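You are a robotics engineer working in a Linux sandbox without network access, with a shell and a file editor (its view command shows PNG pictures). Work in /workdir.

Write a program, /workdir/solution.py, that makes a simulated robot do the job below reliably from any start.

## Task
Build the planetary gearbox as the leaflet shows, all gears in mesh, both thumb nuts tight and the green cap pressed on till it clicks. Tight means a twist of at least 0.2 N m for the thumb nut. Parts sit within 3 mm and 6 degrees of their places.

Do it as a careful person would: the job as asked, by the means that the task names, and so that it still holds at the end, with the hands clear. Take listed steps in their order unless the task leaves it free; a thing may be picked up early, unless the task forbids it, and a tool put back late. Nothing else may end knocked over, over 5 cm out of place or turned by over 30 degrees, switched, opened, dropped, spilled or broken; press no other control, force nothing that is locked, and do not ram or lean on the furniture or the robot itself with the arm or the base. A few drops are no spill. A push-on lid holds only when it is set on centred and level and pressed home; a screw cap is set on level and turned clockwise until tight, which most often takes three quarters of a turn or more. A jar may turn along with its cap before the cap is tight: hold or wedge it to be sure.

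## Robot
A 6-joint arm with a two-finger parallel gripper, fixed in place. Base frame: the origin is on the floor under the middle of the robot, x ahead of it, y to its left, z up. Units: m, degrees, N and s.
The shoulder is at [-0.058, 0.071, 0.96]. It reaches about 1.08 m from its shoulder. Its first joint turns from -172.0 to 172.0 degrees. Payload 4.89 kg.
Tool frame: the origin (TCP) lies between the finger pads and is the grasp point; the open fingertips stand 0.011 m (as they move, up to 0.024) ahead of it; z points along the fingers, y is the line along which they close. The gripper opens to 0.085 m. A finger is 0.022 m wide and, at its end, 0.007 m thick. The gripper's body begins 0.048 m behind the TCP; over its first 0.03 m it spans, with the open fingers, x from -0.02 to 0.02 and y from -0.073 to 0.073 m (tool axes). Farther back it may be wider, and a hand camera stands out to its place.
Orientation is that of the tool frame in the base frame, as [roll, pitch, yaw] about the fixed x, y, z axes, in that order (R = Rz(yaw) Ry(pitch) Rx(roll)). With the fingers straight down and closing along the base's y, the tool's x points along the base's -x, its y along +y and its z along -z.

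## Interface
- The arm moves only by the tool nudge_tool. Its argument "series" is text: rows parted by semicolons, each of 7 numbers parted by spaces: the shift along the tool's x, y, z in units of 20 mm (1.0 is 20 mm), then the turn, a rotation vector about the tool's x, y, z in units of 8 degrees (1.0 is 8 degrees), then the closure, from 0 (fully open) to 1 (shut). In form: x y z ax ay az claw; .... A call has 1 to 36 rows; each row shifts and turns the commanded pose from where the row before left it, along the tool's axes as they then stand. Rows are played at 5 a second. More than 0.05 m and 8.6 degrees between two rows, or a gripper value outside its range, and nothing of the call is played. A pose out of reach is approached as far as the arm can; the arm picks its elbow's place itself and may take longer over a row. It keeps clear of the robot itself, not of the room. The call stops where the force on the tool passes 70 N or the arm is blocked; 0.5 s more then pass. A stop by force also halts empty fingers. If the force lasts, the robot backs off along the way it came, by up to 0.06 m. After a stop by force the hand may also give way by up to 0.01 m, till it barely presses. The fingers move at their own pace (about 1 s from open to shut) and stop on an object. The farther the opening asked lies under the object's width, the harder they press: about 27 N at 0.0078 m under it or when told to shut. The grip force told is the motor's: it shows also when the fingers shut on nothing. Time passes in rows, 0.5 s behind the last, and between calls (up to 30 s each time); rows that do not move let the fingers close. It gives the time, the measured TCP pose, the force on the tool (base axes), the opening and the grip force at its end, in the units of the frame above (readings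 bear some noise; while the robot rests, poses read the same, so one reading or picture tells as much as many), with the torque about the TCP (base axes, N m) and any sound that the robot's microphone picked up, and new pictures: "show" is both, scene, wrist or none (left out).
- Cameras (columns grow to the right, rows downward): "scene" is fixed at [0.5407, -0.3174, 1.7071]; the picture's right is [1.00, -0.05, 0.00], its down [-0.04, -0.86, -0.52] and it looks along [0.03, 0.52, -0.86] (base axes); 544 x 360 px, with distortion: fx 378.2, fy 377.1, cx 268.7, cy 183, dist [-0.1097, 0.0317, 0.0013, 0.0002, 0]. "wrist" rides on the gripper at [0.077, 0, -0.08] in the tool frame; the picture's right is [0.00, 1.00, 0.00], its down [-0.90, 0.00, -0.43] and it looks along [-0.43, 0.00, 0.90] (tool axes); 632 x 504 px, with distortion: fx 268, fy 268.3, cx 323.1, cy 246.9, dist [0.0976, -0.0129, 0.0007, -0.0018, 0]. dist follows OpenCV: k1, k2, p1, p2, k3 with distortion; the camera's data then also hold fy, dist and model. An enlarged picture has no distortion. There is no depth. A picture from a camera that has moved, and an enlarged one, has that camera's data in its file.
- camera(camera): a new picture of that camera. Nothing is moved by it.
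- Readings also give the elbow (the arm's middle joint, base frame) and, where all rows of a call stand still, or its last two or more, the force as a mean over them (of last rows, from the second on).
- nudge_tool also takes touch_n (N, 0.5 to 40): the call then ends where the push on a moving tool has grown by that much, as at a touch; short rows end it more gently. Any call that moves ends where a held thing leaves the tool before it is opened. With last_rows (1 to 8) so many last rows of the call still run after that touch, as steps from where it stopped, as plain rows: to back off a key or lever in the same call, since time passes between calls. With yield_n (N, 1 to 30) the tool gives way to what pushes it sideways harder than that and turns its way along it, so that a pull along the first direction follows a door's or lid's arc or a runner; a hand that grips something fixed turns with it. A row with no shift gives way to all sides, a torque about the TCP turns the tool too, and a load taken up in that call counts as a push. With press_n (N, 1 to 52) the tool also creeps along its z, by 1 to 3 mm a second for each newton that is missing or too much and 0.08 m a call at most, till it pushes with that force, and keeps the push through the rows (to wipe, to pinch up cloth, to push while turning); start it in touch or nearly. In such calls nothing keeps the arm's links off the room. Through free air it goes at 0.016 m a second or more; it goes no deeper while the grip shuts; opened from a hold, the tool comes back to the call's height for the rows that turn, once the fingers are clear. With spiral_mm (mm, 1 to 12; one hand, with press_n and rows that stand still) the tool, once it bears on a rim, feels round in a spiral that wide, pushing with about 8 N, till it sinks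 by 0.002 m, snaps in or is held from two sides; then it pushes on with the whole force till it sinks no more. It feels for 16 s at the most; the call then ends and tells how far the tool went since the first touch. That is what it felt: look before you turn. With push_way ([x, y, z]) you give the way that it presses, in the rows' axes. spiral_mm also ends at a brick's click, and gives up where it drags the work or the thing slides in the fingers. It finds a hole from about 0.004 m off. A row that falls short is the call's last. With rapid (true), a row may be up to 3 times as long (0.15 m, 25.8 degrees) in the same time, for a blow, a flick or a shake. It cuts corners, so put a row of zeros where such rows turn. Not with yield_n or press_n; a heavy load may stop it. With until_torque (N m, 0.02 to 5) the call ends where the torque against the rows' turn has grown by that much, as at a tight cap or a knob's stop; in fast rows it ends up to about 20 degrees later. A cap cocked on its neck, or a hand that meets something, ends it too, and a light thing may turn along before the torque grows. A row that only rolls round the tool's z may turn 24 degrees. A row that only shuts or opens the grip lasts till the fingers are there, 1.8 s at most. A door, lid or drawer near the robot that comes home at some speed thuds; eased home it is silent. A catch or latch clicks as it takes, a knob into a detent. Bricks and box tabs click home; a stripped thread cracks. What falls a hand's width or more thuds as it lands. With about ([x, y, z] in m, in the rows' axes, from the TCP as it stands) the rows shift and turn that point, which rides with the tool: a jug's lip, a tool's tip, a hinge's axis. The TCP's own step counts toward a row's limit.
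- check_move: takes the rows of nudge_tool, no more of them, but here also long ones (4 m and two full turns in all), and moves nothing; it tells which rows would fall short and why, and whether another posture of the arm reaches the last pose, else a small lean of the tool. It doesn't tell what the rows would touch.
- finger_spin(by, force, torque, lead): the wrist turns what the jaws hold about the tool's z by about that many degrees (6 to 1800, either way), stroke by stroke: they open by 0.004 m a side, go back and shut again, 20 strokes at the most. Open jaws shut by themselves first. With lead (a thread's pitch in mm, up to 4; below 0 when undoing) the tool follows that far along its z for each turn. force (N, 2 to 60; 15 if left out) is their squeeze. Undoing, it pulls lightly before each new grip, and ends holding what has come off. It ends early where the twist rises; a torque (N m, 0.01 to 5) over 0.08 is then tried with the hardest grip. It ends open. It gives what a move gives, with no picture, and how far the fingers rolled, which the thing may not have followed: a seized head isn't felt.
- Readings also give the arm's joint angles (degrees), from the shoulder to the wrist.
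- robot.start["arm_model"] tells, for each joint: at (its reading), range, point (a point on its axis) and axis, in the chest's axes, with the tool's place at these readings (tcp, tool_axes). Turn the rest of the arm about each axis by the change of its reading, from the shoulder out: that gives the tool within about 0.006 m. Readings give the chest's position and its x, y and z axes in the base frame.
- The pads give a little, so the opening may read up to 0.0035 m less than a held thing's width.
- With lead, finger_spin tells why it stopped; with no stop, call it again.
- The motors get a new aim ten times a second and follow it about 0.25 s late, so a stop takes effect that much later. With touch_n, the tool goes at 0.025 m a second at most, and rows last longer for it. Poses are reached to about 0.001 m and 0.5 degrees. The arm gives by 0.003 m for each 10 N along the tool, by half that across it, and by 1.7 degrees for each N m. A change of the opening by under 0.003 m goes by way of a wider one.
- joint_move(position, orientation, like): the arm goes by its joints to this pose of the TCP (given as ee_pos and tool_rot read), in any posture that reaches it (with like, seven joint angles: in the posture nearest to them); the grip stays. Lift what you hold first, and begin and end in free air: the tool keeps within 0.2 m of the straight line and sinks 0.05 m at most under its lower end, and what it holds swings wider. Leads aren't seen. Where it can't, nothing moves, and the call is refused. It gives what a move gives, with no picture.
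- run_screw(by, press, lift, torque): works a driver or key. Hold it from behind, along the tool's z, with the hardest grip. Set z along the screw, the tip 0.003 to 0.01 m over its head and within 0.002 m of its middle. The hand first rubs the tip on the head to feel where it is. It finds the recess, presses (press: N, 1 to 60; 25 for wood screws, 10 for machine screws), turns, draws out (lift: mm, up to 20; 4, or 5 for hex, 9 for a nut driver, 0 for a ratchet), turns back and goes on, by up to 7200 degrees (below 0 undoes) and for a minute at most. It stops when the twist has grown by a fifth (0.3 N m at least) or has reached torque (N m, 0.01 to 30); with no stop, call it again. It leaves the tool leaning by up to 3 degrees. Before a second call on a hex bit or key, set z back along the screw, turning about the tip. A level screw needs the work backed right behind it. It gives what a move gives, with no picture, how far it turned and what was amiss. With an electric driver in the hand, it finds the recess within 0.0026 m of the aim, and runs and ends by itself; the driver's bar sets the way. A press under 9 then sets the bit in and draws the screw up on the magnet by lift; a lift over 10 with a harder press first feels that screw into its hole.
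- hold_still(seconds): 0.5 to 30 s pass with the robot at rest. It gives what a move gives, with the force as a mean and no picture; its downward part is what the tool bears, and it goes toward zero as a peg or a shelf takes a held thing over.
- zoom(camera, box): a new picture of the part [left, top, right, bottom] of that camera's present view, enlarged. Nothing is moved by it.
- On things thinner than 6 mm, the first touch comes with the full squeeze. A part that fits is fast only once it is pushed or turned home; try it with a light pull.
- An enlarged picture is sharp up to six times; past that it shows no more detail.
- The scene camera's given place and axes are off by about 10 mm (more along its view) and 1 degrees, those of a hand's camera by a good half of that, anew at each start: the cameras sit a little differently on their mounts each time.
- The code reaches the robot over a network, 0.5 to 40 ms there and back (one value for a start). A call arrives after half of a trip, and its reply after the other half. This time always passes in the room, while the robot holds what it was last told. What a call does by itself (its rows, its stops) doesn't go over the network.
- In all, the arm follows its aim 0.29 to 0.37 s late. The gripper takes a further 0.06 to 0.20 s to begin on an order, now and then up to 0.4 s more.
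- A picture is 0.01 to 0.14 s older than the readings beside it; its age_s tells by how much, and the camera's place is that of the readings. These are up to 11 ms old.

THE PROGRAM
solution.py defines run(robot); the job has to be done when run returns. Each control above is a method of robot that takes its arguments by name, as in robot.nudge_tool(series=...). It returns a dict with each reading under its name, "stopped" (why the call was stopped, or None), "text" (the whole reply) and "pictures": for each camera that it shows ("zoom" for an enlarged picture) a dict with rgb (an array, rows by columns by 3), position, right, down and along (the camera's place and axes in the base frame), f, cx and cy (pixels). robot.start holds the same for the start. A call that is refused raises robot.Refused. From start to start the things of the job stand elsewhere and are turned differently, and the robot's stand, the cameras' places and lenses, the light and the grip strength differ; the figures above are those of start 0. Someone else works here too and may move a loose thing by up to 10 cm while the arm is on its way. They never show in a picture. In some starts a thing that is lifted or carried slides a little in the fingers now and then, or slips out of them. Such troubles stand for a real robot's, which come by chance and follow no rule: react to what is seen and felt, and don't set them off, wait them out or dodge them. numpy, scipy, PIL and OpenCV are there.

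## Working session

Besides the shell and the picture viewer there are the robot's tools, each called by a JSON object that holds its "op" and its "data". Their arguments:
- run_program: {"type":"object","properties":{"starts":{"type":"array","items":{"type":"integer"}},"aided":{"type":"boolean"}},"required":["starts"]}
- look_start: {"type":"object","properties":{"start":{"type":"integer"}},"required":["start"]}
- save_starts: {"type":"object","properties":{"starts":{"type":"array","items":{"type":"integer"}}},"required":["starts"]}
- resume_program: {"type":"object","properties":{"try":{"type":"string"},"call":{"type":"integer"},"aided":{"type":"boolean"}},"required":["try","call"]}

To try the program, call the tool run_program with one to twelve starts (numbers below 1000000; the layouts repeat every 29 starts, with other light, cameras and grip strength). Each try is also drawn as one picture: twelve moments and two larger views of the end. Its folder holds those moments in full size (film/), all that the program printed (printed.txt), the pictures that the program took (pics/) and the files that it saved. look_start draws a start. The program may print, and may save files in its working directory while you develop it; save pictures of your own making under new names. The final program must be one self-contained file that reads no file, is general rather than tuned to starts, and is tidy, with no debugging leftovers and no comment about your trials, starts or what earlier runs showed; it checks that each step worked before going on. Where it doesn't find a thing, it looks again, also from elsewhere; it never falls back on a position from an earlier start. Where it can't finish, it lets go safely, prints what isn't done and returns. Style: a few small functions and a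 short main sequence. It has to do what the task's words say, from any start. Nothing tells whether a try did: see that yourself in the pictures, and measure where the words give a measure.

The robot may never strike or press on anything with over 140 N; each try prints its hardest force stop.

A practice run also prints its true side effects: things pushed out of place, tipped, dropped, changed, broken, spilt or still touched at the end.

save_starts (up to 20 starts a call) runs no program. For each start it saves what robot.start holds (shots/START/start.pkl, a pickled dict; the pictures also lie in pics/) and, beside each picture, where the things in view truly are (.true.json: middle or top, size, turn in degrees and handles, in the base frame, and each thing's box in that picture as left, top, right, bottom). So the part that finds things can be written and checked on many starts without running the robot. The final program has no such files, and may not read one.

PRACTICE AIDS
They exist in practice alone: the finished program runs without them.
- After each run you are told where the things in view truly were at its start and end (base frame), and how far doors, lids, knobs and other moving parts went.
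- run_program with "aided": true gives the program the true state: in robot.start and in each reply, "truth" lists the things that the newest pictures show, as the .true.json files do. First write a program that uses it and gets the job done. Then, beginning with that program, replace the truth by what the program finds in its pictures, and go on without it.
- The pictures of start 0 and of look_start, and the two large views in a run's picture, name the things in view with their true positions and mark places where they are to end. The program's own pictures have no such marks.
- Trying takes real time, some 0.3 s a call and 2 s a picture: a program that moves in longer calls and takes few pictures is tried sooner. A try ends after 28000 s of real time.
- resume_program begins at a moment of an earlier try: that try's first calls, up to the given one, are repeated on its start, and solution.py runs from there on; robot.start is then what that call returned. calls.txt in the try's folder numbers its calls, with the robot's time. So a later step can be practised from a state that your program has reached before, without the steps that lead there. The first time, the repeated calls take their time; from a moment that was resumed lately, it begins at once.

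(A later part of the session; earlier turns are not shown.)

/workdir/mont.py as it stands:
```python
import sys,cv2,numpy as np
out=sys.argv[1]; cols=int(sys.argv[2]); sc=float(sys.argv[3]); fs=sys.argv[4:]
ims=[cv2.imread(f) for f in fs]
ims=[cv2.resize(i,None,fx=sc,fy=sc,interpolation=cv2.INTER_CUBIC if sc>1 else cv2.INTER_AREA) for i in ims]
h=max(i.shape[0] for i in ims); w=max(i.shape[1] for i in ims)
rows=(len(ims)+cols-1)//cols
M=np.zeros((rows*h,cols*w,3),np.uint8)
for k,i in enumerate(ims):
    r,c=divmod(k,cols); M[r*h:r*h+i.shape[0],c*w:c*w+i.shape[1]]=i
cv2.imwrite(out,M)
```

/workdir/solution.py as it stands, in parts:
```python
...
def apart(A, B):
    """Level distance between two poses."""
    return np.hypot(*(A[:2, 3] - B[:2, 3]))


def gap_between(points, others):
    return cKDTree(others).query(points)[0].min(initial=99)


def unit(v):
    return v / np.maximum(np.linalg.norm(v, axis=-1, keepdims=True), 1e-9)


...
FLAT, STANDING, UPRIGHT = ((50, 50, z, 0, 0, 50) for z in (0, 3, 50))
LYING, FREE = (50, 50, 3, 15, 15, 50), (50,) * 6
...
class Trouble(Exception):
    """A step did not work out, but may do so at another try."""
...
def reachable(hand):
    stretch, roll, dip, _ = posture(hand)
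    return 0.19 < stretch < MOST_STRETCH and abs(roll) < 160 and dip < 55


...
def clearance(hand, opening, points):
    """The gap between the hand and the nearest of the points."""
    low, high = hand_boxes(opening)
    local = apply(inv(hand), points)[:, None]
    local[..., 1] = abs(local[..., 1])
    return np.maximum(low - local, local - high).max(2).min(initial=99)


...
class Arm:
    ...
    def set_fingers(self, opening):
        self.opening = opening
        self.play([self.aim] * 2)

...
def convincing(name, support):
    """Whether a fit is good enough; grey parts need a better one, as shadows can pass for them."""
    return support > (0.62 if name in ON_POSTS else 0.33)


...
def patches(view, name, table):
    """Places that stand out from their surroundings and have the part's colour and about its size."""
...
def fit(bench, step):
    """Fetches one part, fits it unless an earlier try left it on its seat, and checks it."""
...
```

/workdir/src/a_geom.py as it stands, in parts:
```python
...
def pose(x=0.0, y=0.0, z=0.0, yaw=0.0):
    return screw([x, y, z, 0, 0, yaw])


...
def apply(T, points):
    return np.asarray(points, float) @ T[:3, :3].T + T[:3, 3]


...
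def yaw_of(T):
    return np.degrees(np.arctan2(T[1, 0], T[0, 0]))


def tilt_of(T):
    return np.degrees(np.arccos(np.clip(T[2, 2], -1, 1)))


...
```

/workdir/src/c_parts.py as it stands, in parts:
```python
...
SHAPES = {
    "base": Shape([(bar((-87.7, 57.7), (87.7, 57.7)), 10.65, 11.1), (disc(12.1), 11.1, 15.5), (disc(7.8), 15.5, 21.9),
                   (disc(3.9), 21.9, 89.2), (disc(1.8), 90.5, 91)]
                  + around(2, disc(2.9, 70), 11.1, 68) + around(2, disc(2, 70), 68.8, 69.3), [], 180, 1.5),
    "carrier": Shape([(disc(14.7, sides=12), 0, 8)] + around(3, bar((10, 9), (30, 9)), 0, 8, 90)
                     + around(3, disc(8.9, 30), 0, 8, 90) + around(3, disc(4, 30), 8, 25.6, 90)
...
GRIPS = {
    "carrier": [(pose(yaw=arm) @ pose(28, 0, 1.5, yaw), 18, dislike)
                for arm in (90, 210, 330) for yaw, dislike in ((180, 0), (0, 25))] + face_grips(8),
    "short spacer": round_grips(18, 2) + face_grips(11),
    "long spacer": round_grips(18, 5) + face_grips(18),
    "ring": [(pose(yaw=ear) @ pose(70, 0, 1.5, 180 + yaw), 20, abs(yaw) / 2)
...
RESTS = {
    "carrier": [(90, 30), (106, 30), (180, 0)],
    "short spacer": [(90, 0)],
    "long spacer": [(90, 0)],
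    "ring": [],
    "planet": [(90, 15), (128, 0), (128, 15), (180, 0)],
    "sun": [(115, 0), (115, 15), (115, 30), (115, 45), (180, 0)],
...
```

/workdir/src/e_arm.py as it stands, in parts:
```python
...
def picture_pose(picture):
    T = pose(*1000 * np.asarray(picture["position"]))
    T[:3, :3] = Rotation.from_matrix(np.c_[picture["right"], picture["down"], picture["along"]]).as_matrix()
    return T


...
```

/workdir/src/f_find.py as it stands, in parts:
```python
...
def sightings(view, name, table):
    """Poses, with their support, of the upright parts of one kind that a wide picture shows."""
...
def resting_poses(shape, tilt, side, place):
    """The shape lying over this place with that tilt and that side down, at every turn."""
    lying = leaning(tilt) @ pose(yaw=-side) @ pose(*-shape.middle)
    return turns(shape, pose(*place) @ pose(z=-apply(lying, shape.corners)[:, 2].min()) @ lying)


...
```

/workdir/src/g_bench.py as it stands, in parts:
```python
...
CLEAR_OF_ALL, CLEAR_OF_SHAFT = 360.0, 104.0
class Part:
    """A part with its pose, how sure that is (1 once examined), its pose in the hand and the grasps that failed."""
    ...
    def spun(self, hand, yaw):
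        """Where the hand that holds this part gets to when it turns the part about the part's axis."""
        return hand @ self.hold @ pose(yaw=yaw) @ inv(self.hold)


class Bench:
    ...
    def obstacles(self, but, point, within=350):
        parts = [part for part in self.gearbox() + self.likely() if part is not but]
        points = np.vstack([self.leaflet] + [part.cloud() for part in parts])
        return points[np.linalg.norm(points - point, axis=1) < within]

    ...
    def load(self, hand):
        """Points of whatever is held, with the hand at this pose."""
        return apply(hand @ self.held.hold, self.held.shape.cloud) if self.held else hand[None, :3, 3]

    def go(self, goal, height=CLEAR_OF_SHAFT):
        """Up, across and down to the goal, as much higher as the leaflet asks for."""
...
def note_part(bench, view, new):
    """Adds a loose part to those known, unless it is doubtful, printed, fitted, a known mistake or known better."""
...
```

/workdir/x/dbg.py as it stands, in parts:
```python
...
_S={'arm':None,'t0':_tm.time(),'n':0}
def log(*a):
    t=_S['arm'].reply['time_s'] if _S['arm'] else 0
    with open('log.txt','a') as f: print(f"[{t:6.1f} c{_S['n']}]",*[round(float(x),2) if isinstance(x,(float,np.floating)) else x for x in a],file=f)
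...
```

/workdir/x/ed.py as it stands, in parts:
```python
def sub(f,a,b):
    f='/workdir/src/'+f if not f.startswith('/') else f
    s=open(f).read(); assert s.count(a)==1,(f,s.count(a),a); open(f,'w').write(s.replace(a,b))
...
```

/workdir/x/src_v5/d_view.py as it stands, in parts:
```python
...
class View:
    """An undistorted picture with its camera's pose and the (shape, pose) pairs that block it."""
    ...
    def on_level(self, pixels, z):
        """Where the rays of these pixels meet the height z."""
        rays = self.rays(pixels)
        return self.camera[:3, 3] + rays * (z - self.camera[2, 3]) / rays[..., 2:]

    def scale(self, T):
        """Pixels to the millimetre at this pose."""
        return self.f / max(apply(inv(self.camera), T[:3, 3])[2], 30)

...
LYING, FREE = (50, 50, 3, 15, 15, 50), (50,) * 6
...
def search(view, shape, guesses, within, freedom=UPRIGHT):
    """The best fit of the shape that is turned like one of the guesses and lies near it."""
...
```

```bash
cd /workdir && cd runs/048_start113/pics && python3 ../../../mont.py ../../../v/m.png 4 0.6 340_zoom.png 342_zoom.png 353_zoom.png 354_zoom.png 356_zoom.png 361_zoom.png 366_zoom.png 372_zoom.png 377_zoom.png 379_zoom.png 381_zoom.png 382_zoom.png; cd /workdir; cat x/dbg.py x/e6.py x/vw.py; cat x/ed.py
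```

```text
import pickle as _pk, time as _tm, os as _os, glob as _gl
np.set_printoptions(precision=2,suppress=True,linewidth=200)
cv2.setNumThreads(1)
_S={'arm':None,'t0':_tm.time(),'n':0}
def log(*a):
    t=_S['arm'].reply['time_s'] if _S['arm'] else 0
    with open('log.txt','a') as f: print(f"[{t:6.1f} c{_S['n']}]",*[round(float(x),2) if isinstance(x,(float,np.floating)) else x for x in a],file=f)
class _Rob:
    def __init__(s,r): s._r=r; s.start=r.start; s.Refused=r.Refused
    def __getattr__(s,k):
        f=getattr(s._r,k)
        def g(**kw):
            _S['n']+=1; t0=_tm.time(); r=f(**kw)
            key=k+''.join('+'+o for o in kw if o in('touch_n','press_n','spiral_mm')); e=_S.setdefault('T',{}).setdefault(key,[0,0,0]); e[0]+=1; e[1]+=_tm.time()-t0
            if 'time_s' in r: e[2]+=r['time_s']-_S.get('ts',s.start['time_s']); _S['ts']=r['time_s']
            if k=='zoom':
                z=dict(r['pictures']['zoom']); z['rgb']=cv2.imencode('.jpg',z['rgb'],[1,97,cv2.IMWRITE_JPEG_SAMPLING_FACTOR,cv2.IMWRITE_JPEG_SAMPLING_FACTOR_444])[1]; a=_S['arm']
                with open('views.pkl','ab') as fo: _pk.dump(dict(n=_S['n'],pic=z,hand=a.hand,mount=a.mount,width=a.width,truth=r.get('truth')),fo)
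            if r.get('truth'): _S['truth']=r['truth']
            if r.get('stopped') or r.get('heard'): log('  !',k,(r.get('stopped') or '').split('; the comm')[0],r.get('heard'),r.get('ft_force'))
            return r
        return g
def overlay(view,items,tag):
    im=view.rgb[:,:,::-1].copy()
    for shape,T in items:
        for p in view.outline(shape,T)[1]: cv2.circle(im,tuple(int(round(v*4)) for v in p),3,(255,0,255),-1,cv2.LINE_AA,2)
    cv2.putText(im,f"{_S['n']} {tag}",(5,20),0,0.6,(0,255,255),2)
    cv2.imwrite(f"o{_S['n']:04d}_{tag.replace(' ','_')}.jpg",im)

def times(): log('times',{k:[round(x) for x in v] for k,v in _S.pop('T',{}).items()},'cpu',_tm.process_time())
def firmed(bench):
    p=bench.held; v=look_at(bench,p,8); T,s=refine([v],p.shape,p.pose,FLAT)
    return (inv(bench.arm.hand)@T-p.hold)[:3,3], unscrew(inv(p.pose)@T)[5], s




import traceback as _tb
def _save(bench,k):
    a=bench.arm; r=a.robot; a.robot=None
    def enc(p): return None if p is None else (p.name,p.pose,p.support)
    st=dict(k=k,n=_S['n'],mount=a.mount,lens=a.lens,aim=a.aim,opening=a.opening,table=bench.table,leaflet=bench.leaflet,foot=bench.foot,spots=bench.spots,
        base=bench.base.pose,loose=[enc(p) for p in bench.loose],fitted=[enc(p) for p in bench.fitted])
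    a.robot=r
    _pk.dump(st,open(f'state{k}.pkl','wb')); log('=== step',k,STEPS[k] if k<20 else '', 'real',_tm.time()-_S['t0'],'cpu',_tm.process_time())
def run(robot):
    robot=_Rob(robot); k0=0
    try:
        if robot.start['time_s']>1:
            st=min((_pk.load(open(f,'rb')) for f in _gl.glob(RESUME)),key=lambda s:np.linalg.norm((s['aim']@inv(HAND_IN_TOOL))[:3,3]-1000*np.array(robot.start['ee_pos']))); robot.start.setdefault('pictures',{})['wrist']=st['lens']
            bench=Bench(robot); a=_S['arm']=bench.arm; a.mount,a.aim,a.opening=st['mount'],st['aim'],st['opening']
            bench.table,bench.leaflet,bench.foot=st['table'],st['leaflet'],st['foot']; bench.base=Part('base',st['base']); bench.spots=st.get('spots',[])
            bench.loose=[Part(*p) for p in st['loose']]; bench.fitted=[Part(*p) for p in st['fitted']]; k0=st['k']; _S['n']=st['n']
        else:
            bench=Bench(robot); _S['arm']=bench.arm
            keep_trying(get_bearings,bench)
            for n in GRIPS: log(n,*[f"{p.support:.2f}{p.pose[:3,3].round().astype(int)}" for p in sorted(bench.loose,key=lambda p:-p.support) if p.name==n])
            log('spots',len(bench.spots),np.array(bench.spots[:4])[:,:2].round().tolist())
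        if 'prepare' in globals(): k0=prepare(bench,k0)
        for k in range(k0,UPTO+1):
            bench.arm.play([bench.arm.aim]); _save(bench,k)
            if k<UPTO: keep_trying(fit,bench,STEPS[k])
        if 'experiment' in globals(): experiment(bench)
        print('done')
    except Exception as e:
        log('FAILED',_tb.format_exc()); print('FAILED',repr(e))
    withdraw(bench); times()
import glob,pickle,sys,time,json
for f in sorted(glob.glob('/workdir/src/[a-z]_*.py')): exec(open(f).read())
np.set_printoptions(precision=2,suppress=True,linewidth=200)
def views(run):
    out={}
    with open(f'/workdir/runs/{run}/views.pkl','rb') as f:
        while True:
            try: d=pickle.load(f)
            except EOFError: return out
            d['pic']['rgb']=cv2.imdecode(d['pic']['rgb'],1); out[d['n']]=d
def log(*a): print(*a)
def overlay(*a): pass
class _A: pass
def load_bench(path):
    st=pickle.load(open(path,'rb')); b=Bench.__new__(Bench); b.arm=Arm.__new__(Arm)
    b.table,b.leaflet,b.foot=st['table'],st['leaflet'],st['foot']; b.base=Part('base',st['base']); b.spots=st.get('spots',[])
    b.loose=[Part(*p) for p in st['loose']]; b.fitted=[Part(*p) for p in st['fitted']]; b.held=None; b.mistaken=[]
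    return b
def mkview(b,d,but=None):
    b.arm.hand,b.arm.width=d['hand'],d['width']
    return View(d['pic'],d['hand']@d['mount'],[(p.shape,p.pose) for p in b.gearbox() if p is not but]+b.arm.fingers())
def draw(view,items,name):
    im=view.rgb[:,:,::-1].copy()
    for shape,T in items:
        for p in view.outline(shape,T)[1]: cv2.circle(im,tuple(int(round(v*4)) for v in p),3,(255,0,255),-1,cv2.LINE_AA,2)
    cv2.imwrite(name,im)
def sub(f,a,b):
    f='/workdir/src/'+f if not f.startswith('/') else f
    s=open(f).read(); assert s.count(a)==1,(f,s.count(a),a); open(f,'w').write(s.replace(a,b))
def fn(f,name,new):
    f='/workdir/src/'+f; s=open(f).read(); a=s.index('\ndef '+name+'(')+1; b=s.index('\n\n\n',a)
    open(f,'w').write(s[:a]+new.strip('\n')+s[b:] if new else s[:a]+s[b+3:])
```

View /workdir/v/m.png

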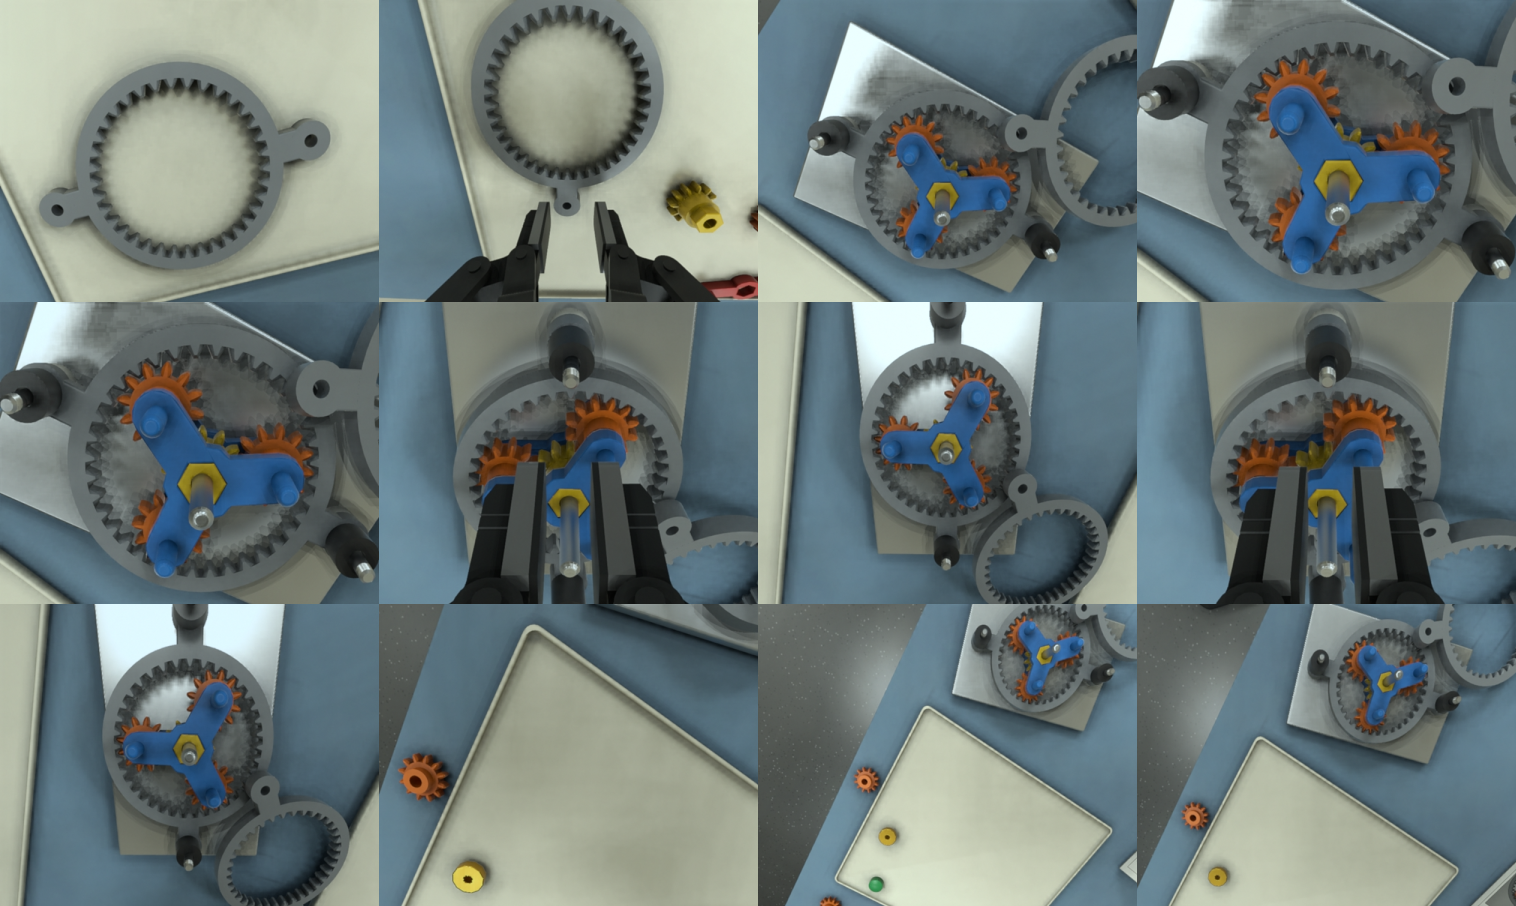

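```bash
cd /workdir && cp -r src x/src_v6 && cat runs/048_start113/pics/383_zoom.json; cd runs/048_start113/pics && python3 ../../../mont.py ../../../v/m.png 4 0.6 383_zoom.png 386_zoom.png 387_zoom.png 388_zoom.png 390_zoom.png 392_zoom.png 394_zoom.png 395_zoom.png 398_zoom.png 399_zoom.png 400_zoom.png 401_zoom.png; cd /workdir; cat src/g_bench.py | sed -n 115,200p; sed -n 1,60p src/h_take.py; nproc
```

```text
{"position": [0.6016, 0.0029, 1.2026], "right": [0.2423, 0.9702, -0.0059], "down": [0.878, -0.2167, 0.4268], "along": [0.4128, -0.1086, -0.9043], "f": 535.4, "cx": 72.0, "cy": 462.3, "age_s": 0.035}            (0, 20, 130, 140), (0, 5, 90, 330)):
        hand = upright @ screw([0, 0, 0, lean_x, lean_y, 0]) @ pose(yaw=yaw) @ pose(-30, 0, distance)
        if reachable(hand) and clearance(hand, arm.opening, bench.leaflet) > 35:
            bench.go(hand)
            views.append(arm.look(apply(bench.base.pose, bench.base.shape.corners), 15))
    mount, T, supports = true_mount(views, arm.mount, bench.base.pose)
    log("calibration", unscrew(inv(arm.mount) @ mount), unscrew(T), np.array(supports))
    if len(views) < 4 or min(supports) < 0.35:
        raise Trouble("the pictures of the base do not agree")
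    for view in pair:
        view.camera = view.camera @ inv(arm.mount) @ mount
    arm.mount, bench.base.pose, bench.table = mount, T, T[2, 3]
    bench.set_leaflet(pair)


def look_at(bench, part, margin):
    """A picture of the part that knows what else is in the way."""
    if bench.held:
        bench.held.pose = bench.arm.hand @ bench.held.hold
    known = bench.gearbox() + [other for other in bench.loose if other.support == 1]
    others = [(other.shape, other.pose) for other in known if other is not part and apart(other.pose, part.pose) < 200]
    return bench.arm.look(apply(part.pose, part.shape.corners), margin, others)


def rise(shape, expected, seen):
    """How much higher than expected the shape is seen, where that is most."""
    return (apply(seen, shape.corners) - apply(expected, shape.corners))[:, 2].max()


def ways_to_lie(bench, part):
    """A picture of where the part is thought to be, and fits to it of each way that the part can rest there."""
    shape, places = part.shape, bench.places_under(part.middle())
    part.pose = pose(*places.mean(0), yaw_of(part.pose))
    view = look_at(bench, part, 22 + 2 * len(places))
    return view, [search(view, shape, resting_poses(shape, tilt, side, place), 16, LYING if tilt else STANDING)
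                  for place in places for tilt, side in [(0, 0), *RESTS[part.name]]]


def possible(bench, view, part, T):
    """Whether the picture could show the part at this pose: in its colour, in the open, and sunk into nothing."""
    core = apply(T, part.shape.core)
    sunk = sum(other.shape.holds(apply(inv(other.pose), core)).mean() for other in bench.gearbox())
    shown = len(view.outline(part.shape, T)[0]) / len(part.shape.seen_edges((inv(T) @ view.camera)[:3, 3]))
    return sunk < 0.15 and core[:, 2].min() > bench.table - 9 and shown > 0.5 and looks_like(view, part.name, T)


def likeliest(bench, views, part, fits):
    """The fits that are possible, the best first."""
    fits = [fit for fit in fits if possible(bench, views[0], part, fit[0])]
    return sorted(fits, key=lambda fit: -evidence(views, part.shape, fit[0])) or [(part.pose, 0.0)]


def note_part(bench, view, new):
    """Adds a loose part to those known, unless it is doubtful, printed, fitted, a known mistake or known better."""
    if not convincing(new.name, new.support) or not reachable(facing(new.middle(), 125, 40)):
        return
    eye = view.camera[:3, 3]
    others = np.vstack([bench.leaflet[bench.leaflet[:, 2] > bench.table + 18], bench.base.middle()]
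                       + [part.middle() for part in bench.fitted]
                       + [part.middle() for part in bench.mistaken if part.name == new.name])
    explained = np.linalg.norm(np.cross(others - eye, unit(new.middle() - eye)), axis=1).min() < 10
    rivals = [part for part in bench.loose if part.name == new.name and apart(part.pose, new.pose) < 18]
    if not explained and all(new.support > part.support for part in rivals):
        bench.loose = [part for part in bench.loose if part not in rivals] + [new]


def look_round(bench, point, missing=None):
    """Notes the upright parts round a point, and the missing part however it lies."""
    view = bench.overlook(point, 200)
    for name in GRIPS:
        for T, support in sightings(view, name, bench.table + 2):
            note_part(bench, view, Part(name, T, support))
    for T in patches(view, missing, bench.table + 2) if missing else []:
        part = Part(missing, T)
        close, fits = ways_to_lie(bench, part)
        part.pose, part.support = likeliest(bench, [close], part, fits)[0]
        log("  patch", missing, part.pose[:3, 3], tilt_of(part.pose), part.support)
        note_part(bench, view, part)
    return view


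def survey(bench, missing=None, shift=(0, 0)):
    """Looks over the table in front of the leaflet."""
    foot = pose(*bench.foot[:3, 3], yaw_of(bench.foot))
    foot = foot @ pose((inv(foot) @ bench.base.pose)[0, 3]) @ pose(*shift)
    tiles = (140, 120), (420, 120), (420, 360), (140, 360), (-140, 360), (-420, 360), (-420, 120), (-140, 120)
# ---------------------------------------------------------------- taking and leaving parts

LEANS = -48, 34


def best_in_both(bench, views, part, guesses):
    fits = [refine(views, part.shape, refine(views, part.shape, T, FREE, 4)[0], FREE) for T in guesses]
    log(" twice", *[f"{tilt_of(f[0]):.0f}:{f[1]:.2f}" for f in fits])
    return likeliest(bench, views, part, fits)[0]


def examine(bench, part):
    """Measures how a loose part lies; returns the pictures of it, or none if it is not there."""
    shape = part.shape
    bench.go(facing(bench.places_under(part.middle()).mean(0), 125, 40))
    view, fits = ways_to_lie(bench, part)
    views, fits = [view], likeliest(bench, [view], part, fits)
    T, support = fits[0]
    log("examine", part.name, part.middle(), *[f"{tilt_of(f[0]):.0f}:{f[1]:.2f}/{evidence(views, shape, f[0]):.0f}" for f in fits[:4]])
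    if support > 0.25 and (tilt_of(T) > 1 or support < 0.68 or T[2, 3] > bench.table + 8):
        part.pose = T
        bench.go(bench.arm.aim @ pose(20, 70))
        views.append(look_at(bench, part, 24))
        T, support = best_in_both(bench, views, part, [guess for guess, _ in fits[:6]])
        if support < 0.68:
            T, support = best_in_both(bench, views, part, sum((tipped(shape, guess) for guess, _ in fits[:3]), [T]))
    overlay(views[-1], [(shape, T)], "loc " + part.name)
    if not convincing(part.name, support - 0.05):
        return []
    if part.name in ON_POSTS and tilt_of(T) > 100:
        T = T @ screw([0, 0, shape.height, 180, 0, 0])
    part.pose, part.support = T, 1.0
    bench.loose = [other for other in bench.loose if other is part or gap_between([other.middle()], part.cloud()) > 7]
    return views


def locate(bench, name):
    """The handiest loose part of this kind with pictures of it; looks farther and farther if it has gone."""
    shifts = [(0, 0), (140, 120), (-140, -100)]
    while True:
        known = [part for part in bench.likely() if part.name == name]
        if known:
            part = min(known, key=lambda part: (part.support < 1, apart(part.pose, bench.base.pose)))
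            views = examine(bench, part)
            if views:
                return part, views
            bench.loose.remove(part)
            bench.mistaken.append(part)
            look_round(bench, part.middle(), name)
        elif shifts:
            bench.mistaken = []
            survey(bench, name, shifts.pop(0))
        else:
            raise Hopeless(f"no {name} is to be found")
        log(" known", name, *[f"{p.support:.2f}{p.pose[:3,3].round().astype(int)}" for p in bench.loose if p.name == name])


def grips_on(part):
    """Hand poses on the part as it lies, each with the width there and what speaks against it."""
    for grip, width, dislike in GRIPS[part.name]:
2
```

View /workdir/v/m.png

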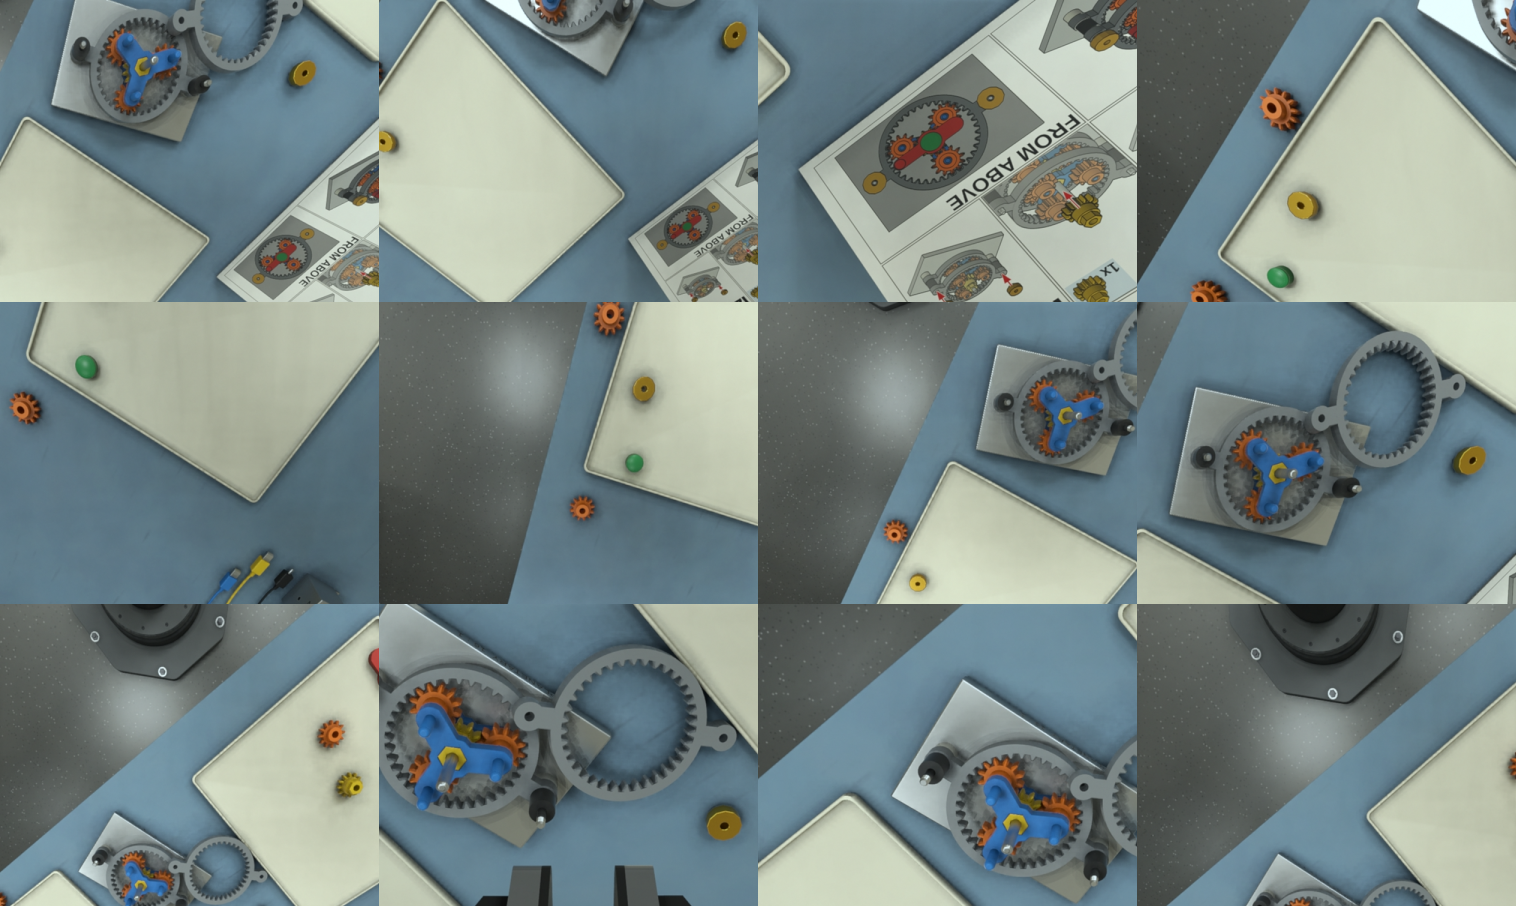

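```bash
cd /workdir && cat > x/t5.py <<'E'
exec(open('x/vw.py').read())
cv2.setNumThreads(1)
def ld(run,n):
    p=json.load(open(f'runs/{run}/pics/{n}_zoom.json')); p['rgb']=cv2.imread(f'runs/{run}/pics/{n}_zoom.png')[:,:,::-1].copy()
    return View(p,picture_pose(p))
shape=SHAPES['ring']
for n in (366,377,395,398,383):
    v=ld('048_start113',n); t=time.process_time()
    place=v.on_level(v.size/2,742)
    res=[]
    for z in (0,30):
      for tilt in (10,28):
        for side in (0,45,90,135):
            T,s=search(v,shape,resting_poses(shape,tilt,side,place+[0,0,z]),180,FREE)
            res.append((s,z,tilt,side,apply(T,shape.middle).round(),round(tilt_of(T)),round(yaw_of(T))))
    print(n,place,v.scale(pose(*place)),time.process_time()-t)
    for r in sorted(res,key=lambda r:-r[0])[:8]: print('  %.2f'%r[0],*r[1:])
    print('  sightings',[(T[:3,3].round(),round(s,2)) for T,s in sightings(v,'ring',742)])
E
python3 x/t5.py
```

```text
366 [570.54 140.8  742.  ] 2.222658334603629 7.472717016
  0.33 0 10 45 [567. 132. 761.] 15 62
  0.32 0 28 90 [567. 133. 766.] 16 61
  0.32 0 10 0 [568. 129. 764.] 16 -120
  0.31 0 28 135 [567. 133. 766.] 20 61
  0.30 30 10 45 [569. 136. 778.] 2 62
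  0.30 0 10 90 [567. 132. 758.] 12 -119
  0.27 30 10 135 [569. 137. 781.] 8 -118
  0.27 0 28 45 [571. 127. 764.] 23 -126
  sightings []
377 [570.92 141.49 742.  ] 2.2163942953422255 7.266424870000002
  0.35 0 10 0 [568. 130. 765.] 15 -120
  0.34 0 28 135 [567. 133. 761.] 14 -119
  0.33 0 10 45 [567. 133. 760.] 15 62
  0.33 0 28 90 [568. 134. 765.] 17 61
  0.32 0 28 0 [567. 131. 770.] 17 -119
  0.30 30 10 90 [570. 137. 785.] 17 -120
  0.29 30 10 135 [567. 138. 786.] 12 -120
  0.29 0 10 135 [566. 133. 757.] 13 -118
  sightings []
395 [571.65 181.55 742.  ] 1.6582300545786393 7.512555808999998
  0.86 0 10 0 [545. 232. 757.] 15 85
  0.53 0 10 45 [544. 232. 761.] 12 85
  0.48 0 10 135 [543. 231. 763.] 12 -94
  0.47 30 28 45 [545. 226. 770.] 19 85
  0.43 0 28 45 [546. 234. 750.] 18 84
  0.43 30 10 45 [570. 119. 776.] 3 62
  0.43 30 10 0 [544. 232. 764.] 10 85
  0.41 0 28 0 [570. 120. 769.] 20 -119
  sightings [(array([573., 123., 748.]), np.float64(0.32)), (array([546., 245., 743.]), np.float64(0.27))]
398 [388.36 170.55 742.  ] 1.2219071147649705 7.396677638000003
  0.28 30 28 90 [573. 143. 799.] 31 -116
  0.23 30 10 135 [583. 134. 779.] 10 -88
  0.22 30 28 45 [563. 139. 824.] 31 -115
  0.21 30 28 135 [563. 146. 813.] 30 -119
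  0.20 0 10 135 [584. 137. 767.] 12 -113
  0.20 0 28 135 [580. 136. 774.] 27 -116
  0.20 0 28 0 [564.  99. 789.] 28 11
  0.19 30 10 0 [562. 256. 778.] 8 83
  sightings [(array([577., 121., 745.]), np.float64(0.4)), (array([551., 238., 744.]), np.float64(0.39))]
383 [678.05 182.34 742.  ] 1.2491783421745997 8.590697585999997
  0.37 30 10 135 [571. 113. 783.] 11 60
  0.35 30 10 90 [574. 114. 780.] 6 61
  0.32 30 10 0 [570. 117. 778.] 9 -119
  0.32 0 28 135 [577. 118. 762.] 25 55
  0.27 30 10 45 [569. 115. 787.] 6 -122
  0.27 30 28 135 [581. 113. 803.] 27 62
  0.25 0 10 90 [544. 234. 753.] 7 85
  0.24 30 28 90 [575. 108. 793.] 24 54
  sightings [(array([571., 122., 746.]), np.float64(0.32)), (array([839., 320., 742.]), np.float64(0.3))]
```

```bash
cd /workdir && python3 - <<'E'
exec(open('x/ed.py').read())
sub('c_parts.py','''    "ring": [],
''','''    "ring": [(tilt, side) for tilt in (7, 14, 23, 35) for side in (0, 45, 90, 135)],
''')
sub('g_bench.py','''    return view, [search(view, shape, resting_poses(shape, tilt, side, place), 16, LYING if tilt else STANDING)
                  for place in places for tilt, side in [(0, 0), *RESTS[part.name]]]
''','''    fits = [(search(view, shape, resting_poses(shape, tilt, side, place), 16, LYING if tilt else STANDING), tilt)
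            for place in places for tilt, side in [(0, 0), *RESTS[part.name]]]
    return view, [fit for fit, tilt in fits if tilt_of(fit[0]) >= tilt / 2]
''')
sub('g_bench.py','''    for name in GRIPS:
        for T, support in sightings(view, name, bench.table + 2):
            note_part(bench, view, Part(name, T, support))
    for T in patches(view, missing, bench.table + 2) if missing else []:
''','''    hints = list(patches(view, missing, bench.table + 2)) if missing else []
    for name in GRIPS:
        for T, support in sightings(view, name, bench.table + 2):
            note_part(bench, view, Part(name, T, support))
            if name == missing and not convincing(name, support):
                hints.append(T)
    for T in hints:
''')
E
cat > x/x12.py <<'E'
_plain_line_up=line_up
def prepare(bench,k):
    _S['rng']=np.random.default_rng(int(abs(bench.base.pose[0,3]))+SEED)
    _S['drops']=list(DROPS)
    return k
def line_up(bench,step):
    k=len(bench.fitted); a=bench.arm; rng=_S['rng']
    if k in _S['drops']:
        _S['drops'].remove(k)
        up=pose(z=bench.table+CLEAR_OF_SHAFT-bench.load(a.aim)[:,2].min())@a.aim
        mid=(up@bench.held.hold)[:3,3]
        way=(bench.base.pose[:3,3]-mid)*[1,1,0]
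        out=_S.setdefault(('out',k),-unit(way))
        for _ in range(80):
            off=pose(yaw=rng.uniform(-30,30))[:3,:3]@out*rng.uniform(30,135)
            h=bench.held.spun(pose(*way+off)@up@pose(z=3),rng.uniform(-60,60))
            if reachable(h) and clearance(h,40,bench.obstacles(bench.held,h[:3,3]))>8 and gap_between(bench.load(h),bench.obstacles(bench.held,h[:3,3]))>8: break
        else: h=up
        bench.go(h); o=a.opening; a.set_fingers(a.width+16); a.set_fingers(o)
        log('######## DROPPED',step[0],a.hand[:3,3],apart(a.hand@bench.held.hold,bench.base.pose))
        raise Trouble('dropped')
    return _plain_line_up(bench,step)
E
./mk.sh 12 none x/x12.py && echo "SEED=1; DROPS=[3,3,11,11,11]" >> solution.py; cat lg.sh
```

```text
#!/bin/bash
d=runs/$1; [ -d "$d" -a -n "$1" ] || d=$(ls -d runs/$1* | tail -1)
sed 's/np.float64//g;s/np.int64//g;s/  */ /g;s/\[ /[/g;s/ \]/]/g;s/nudge_tool/nt/g;s/stopped in row/row/;s/the force on the tool changed by as much as was asked/touch/;s/it sank and bears again, or is held from two sides/sank/' $d/log.txt
```

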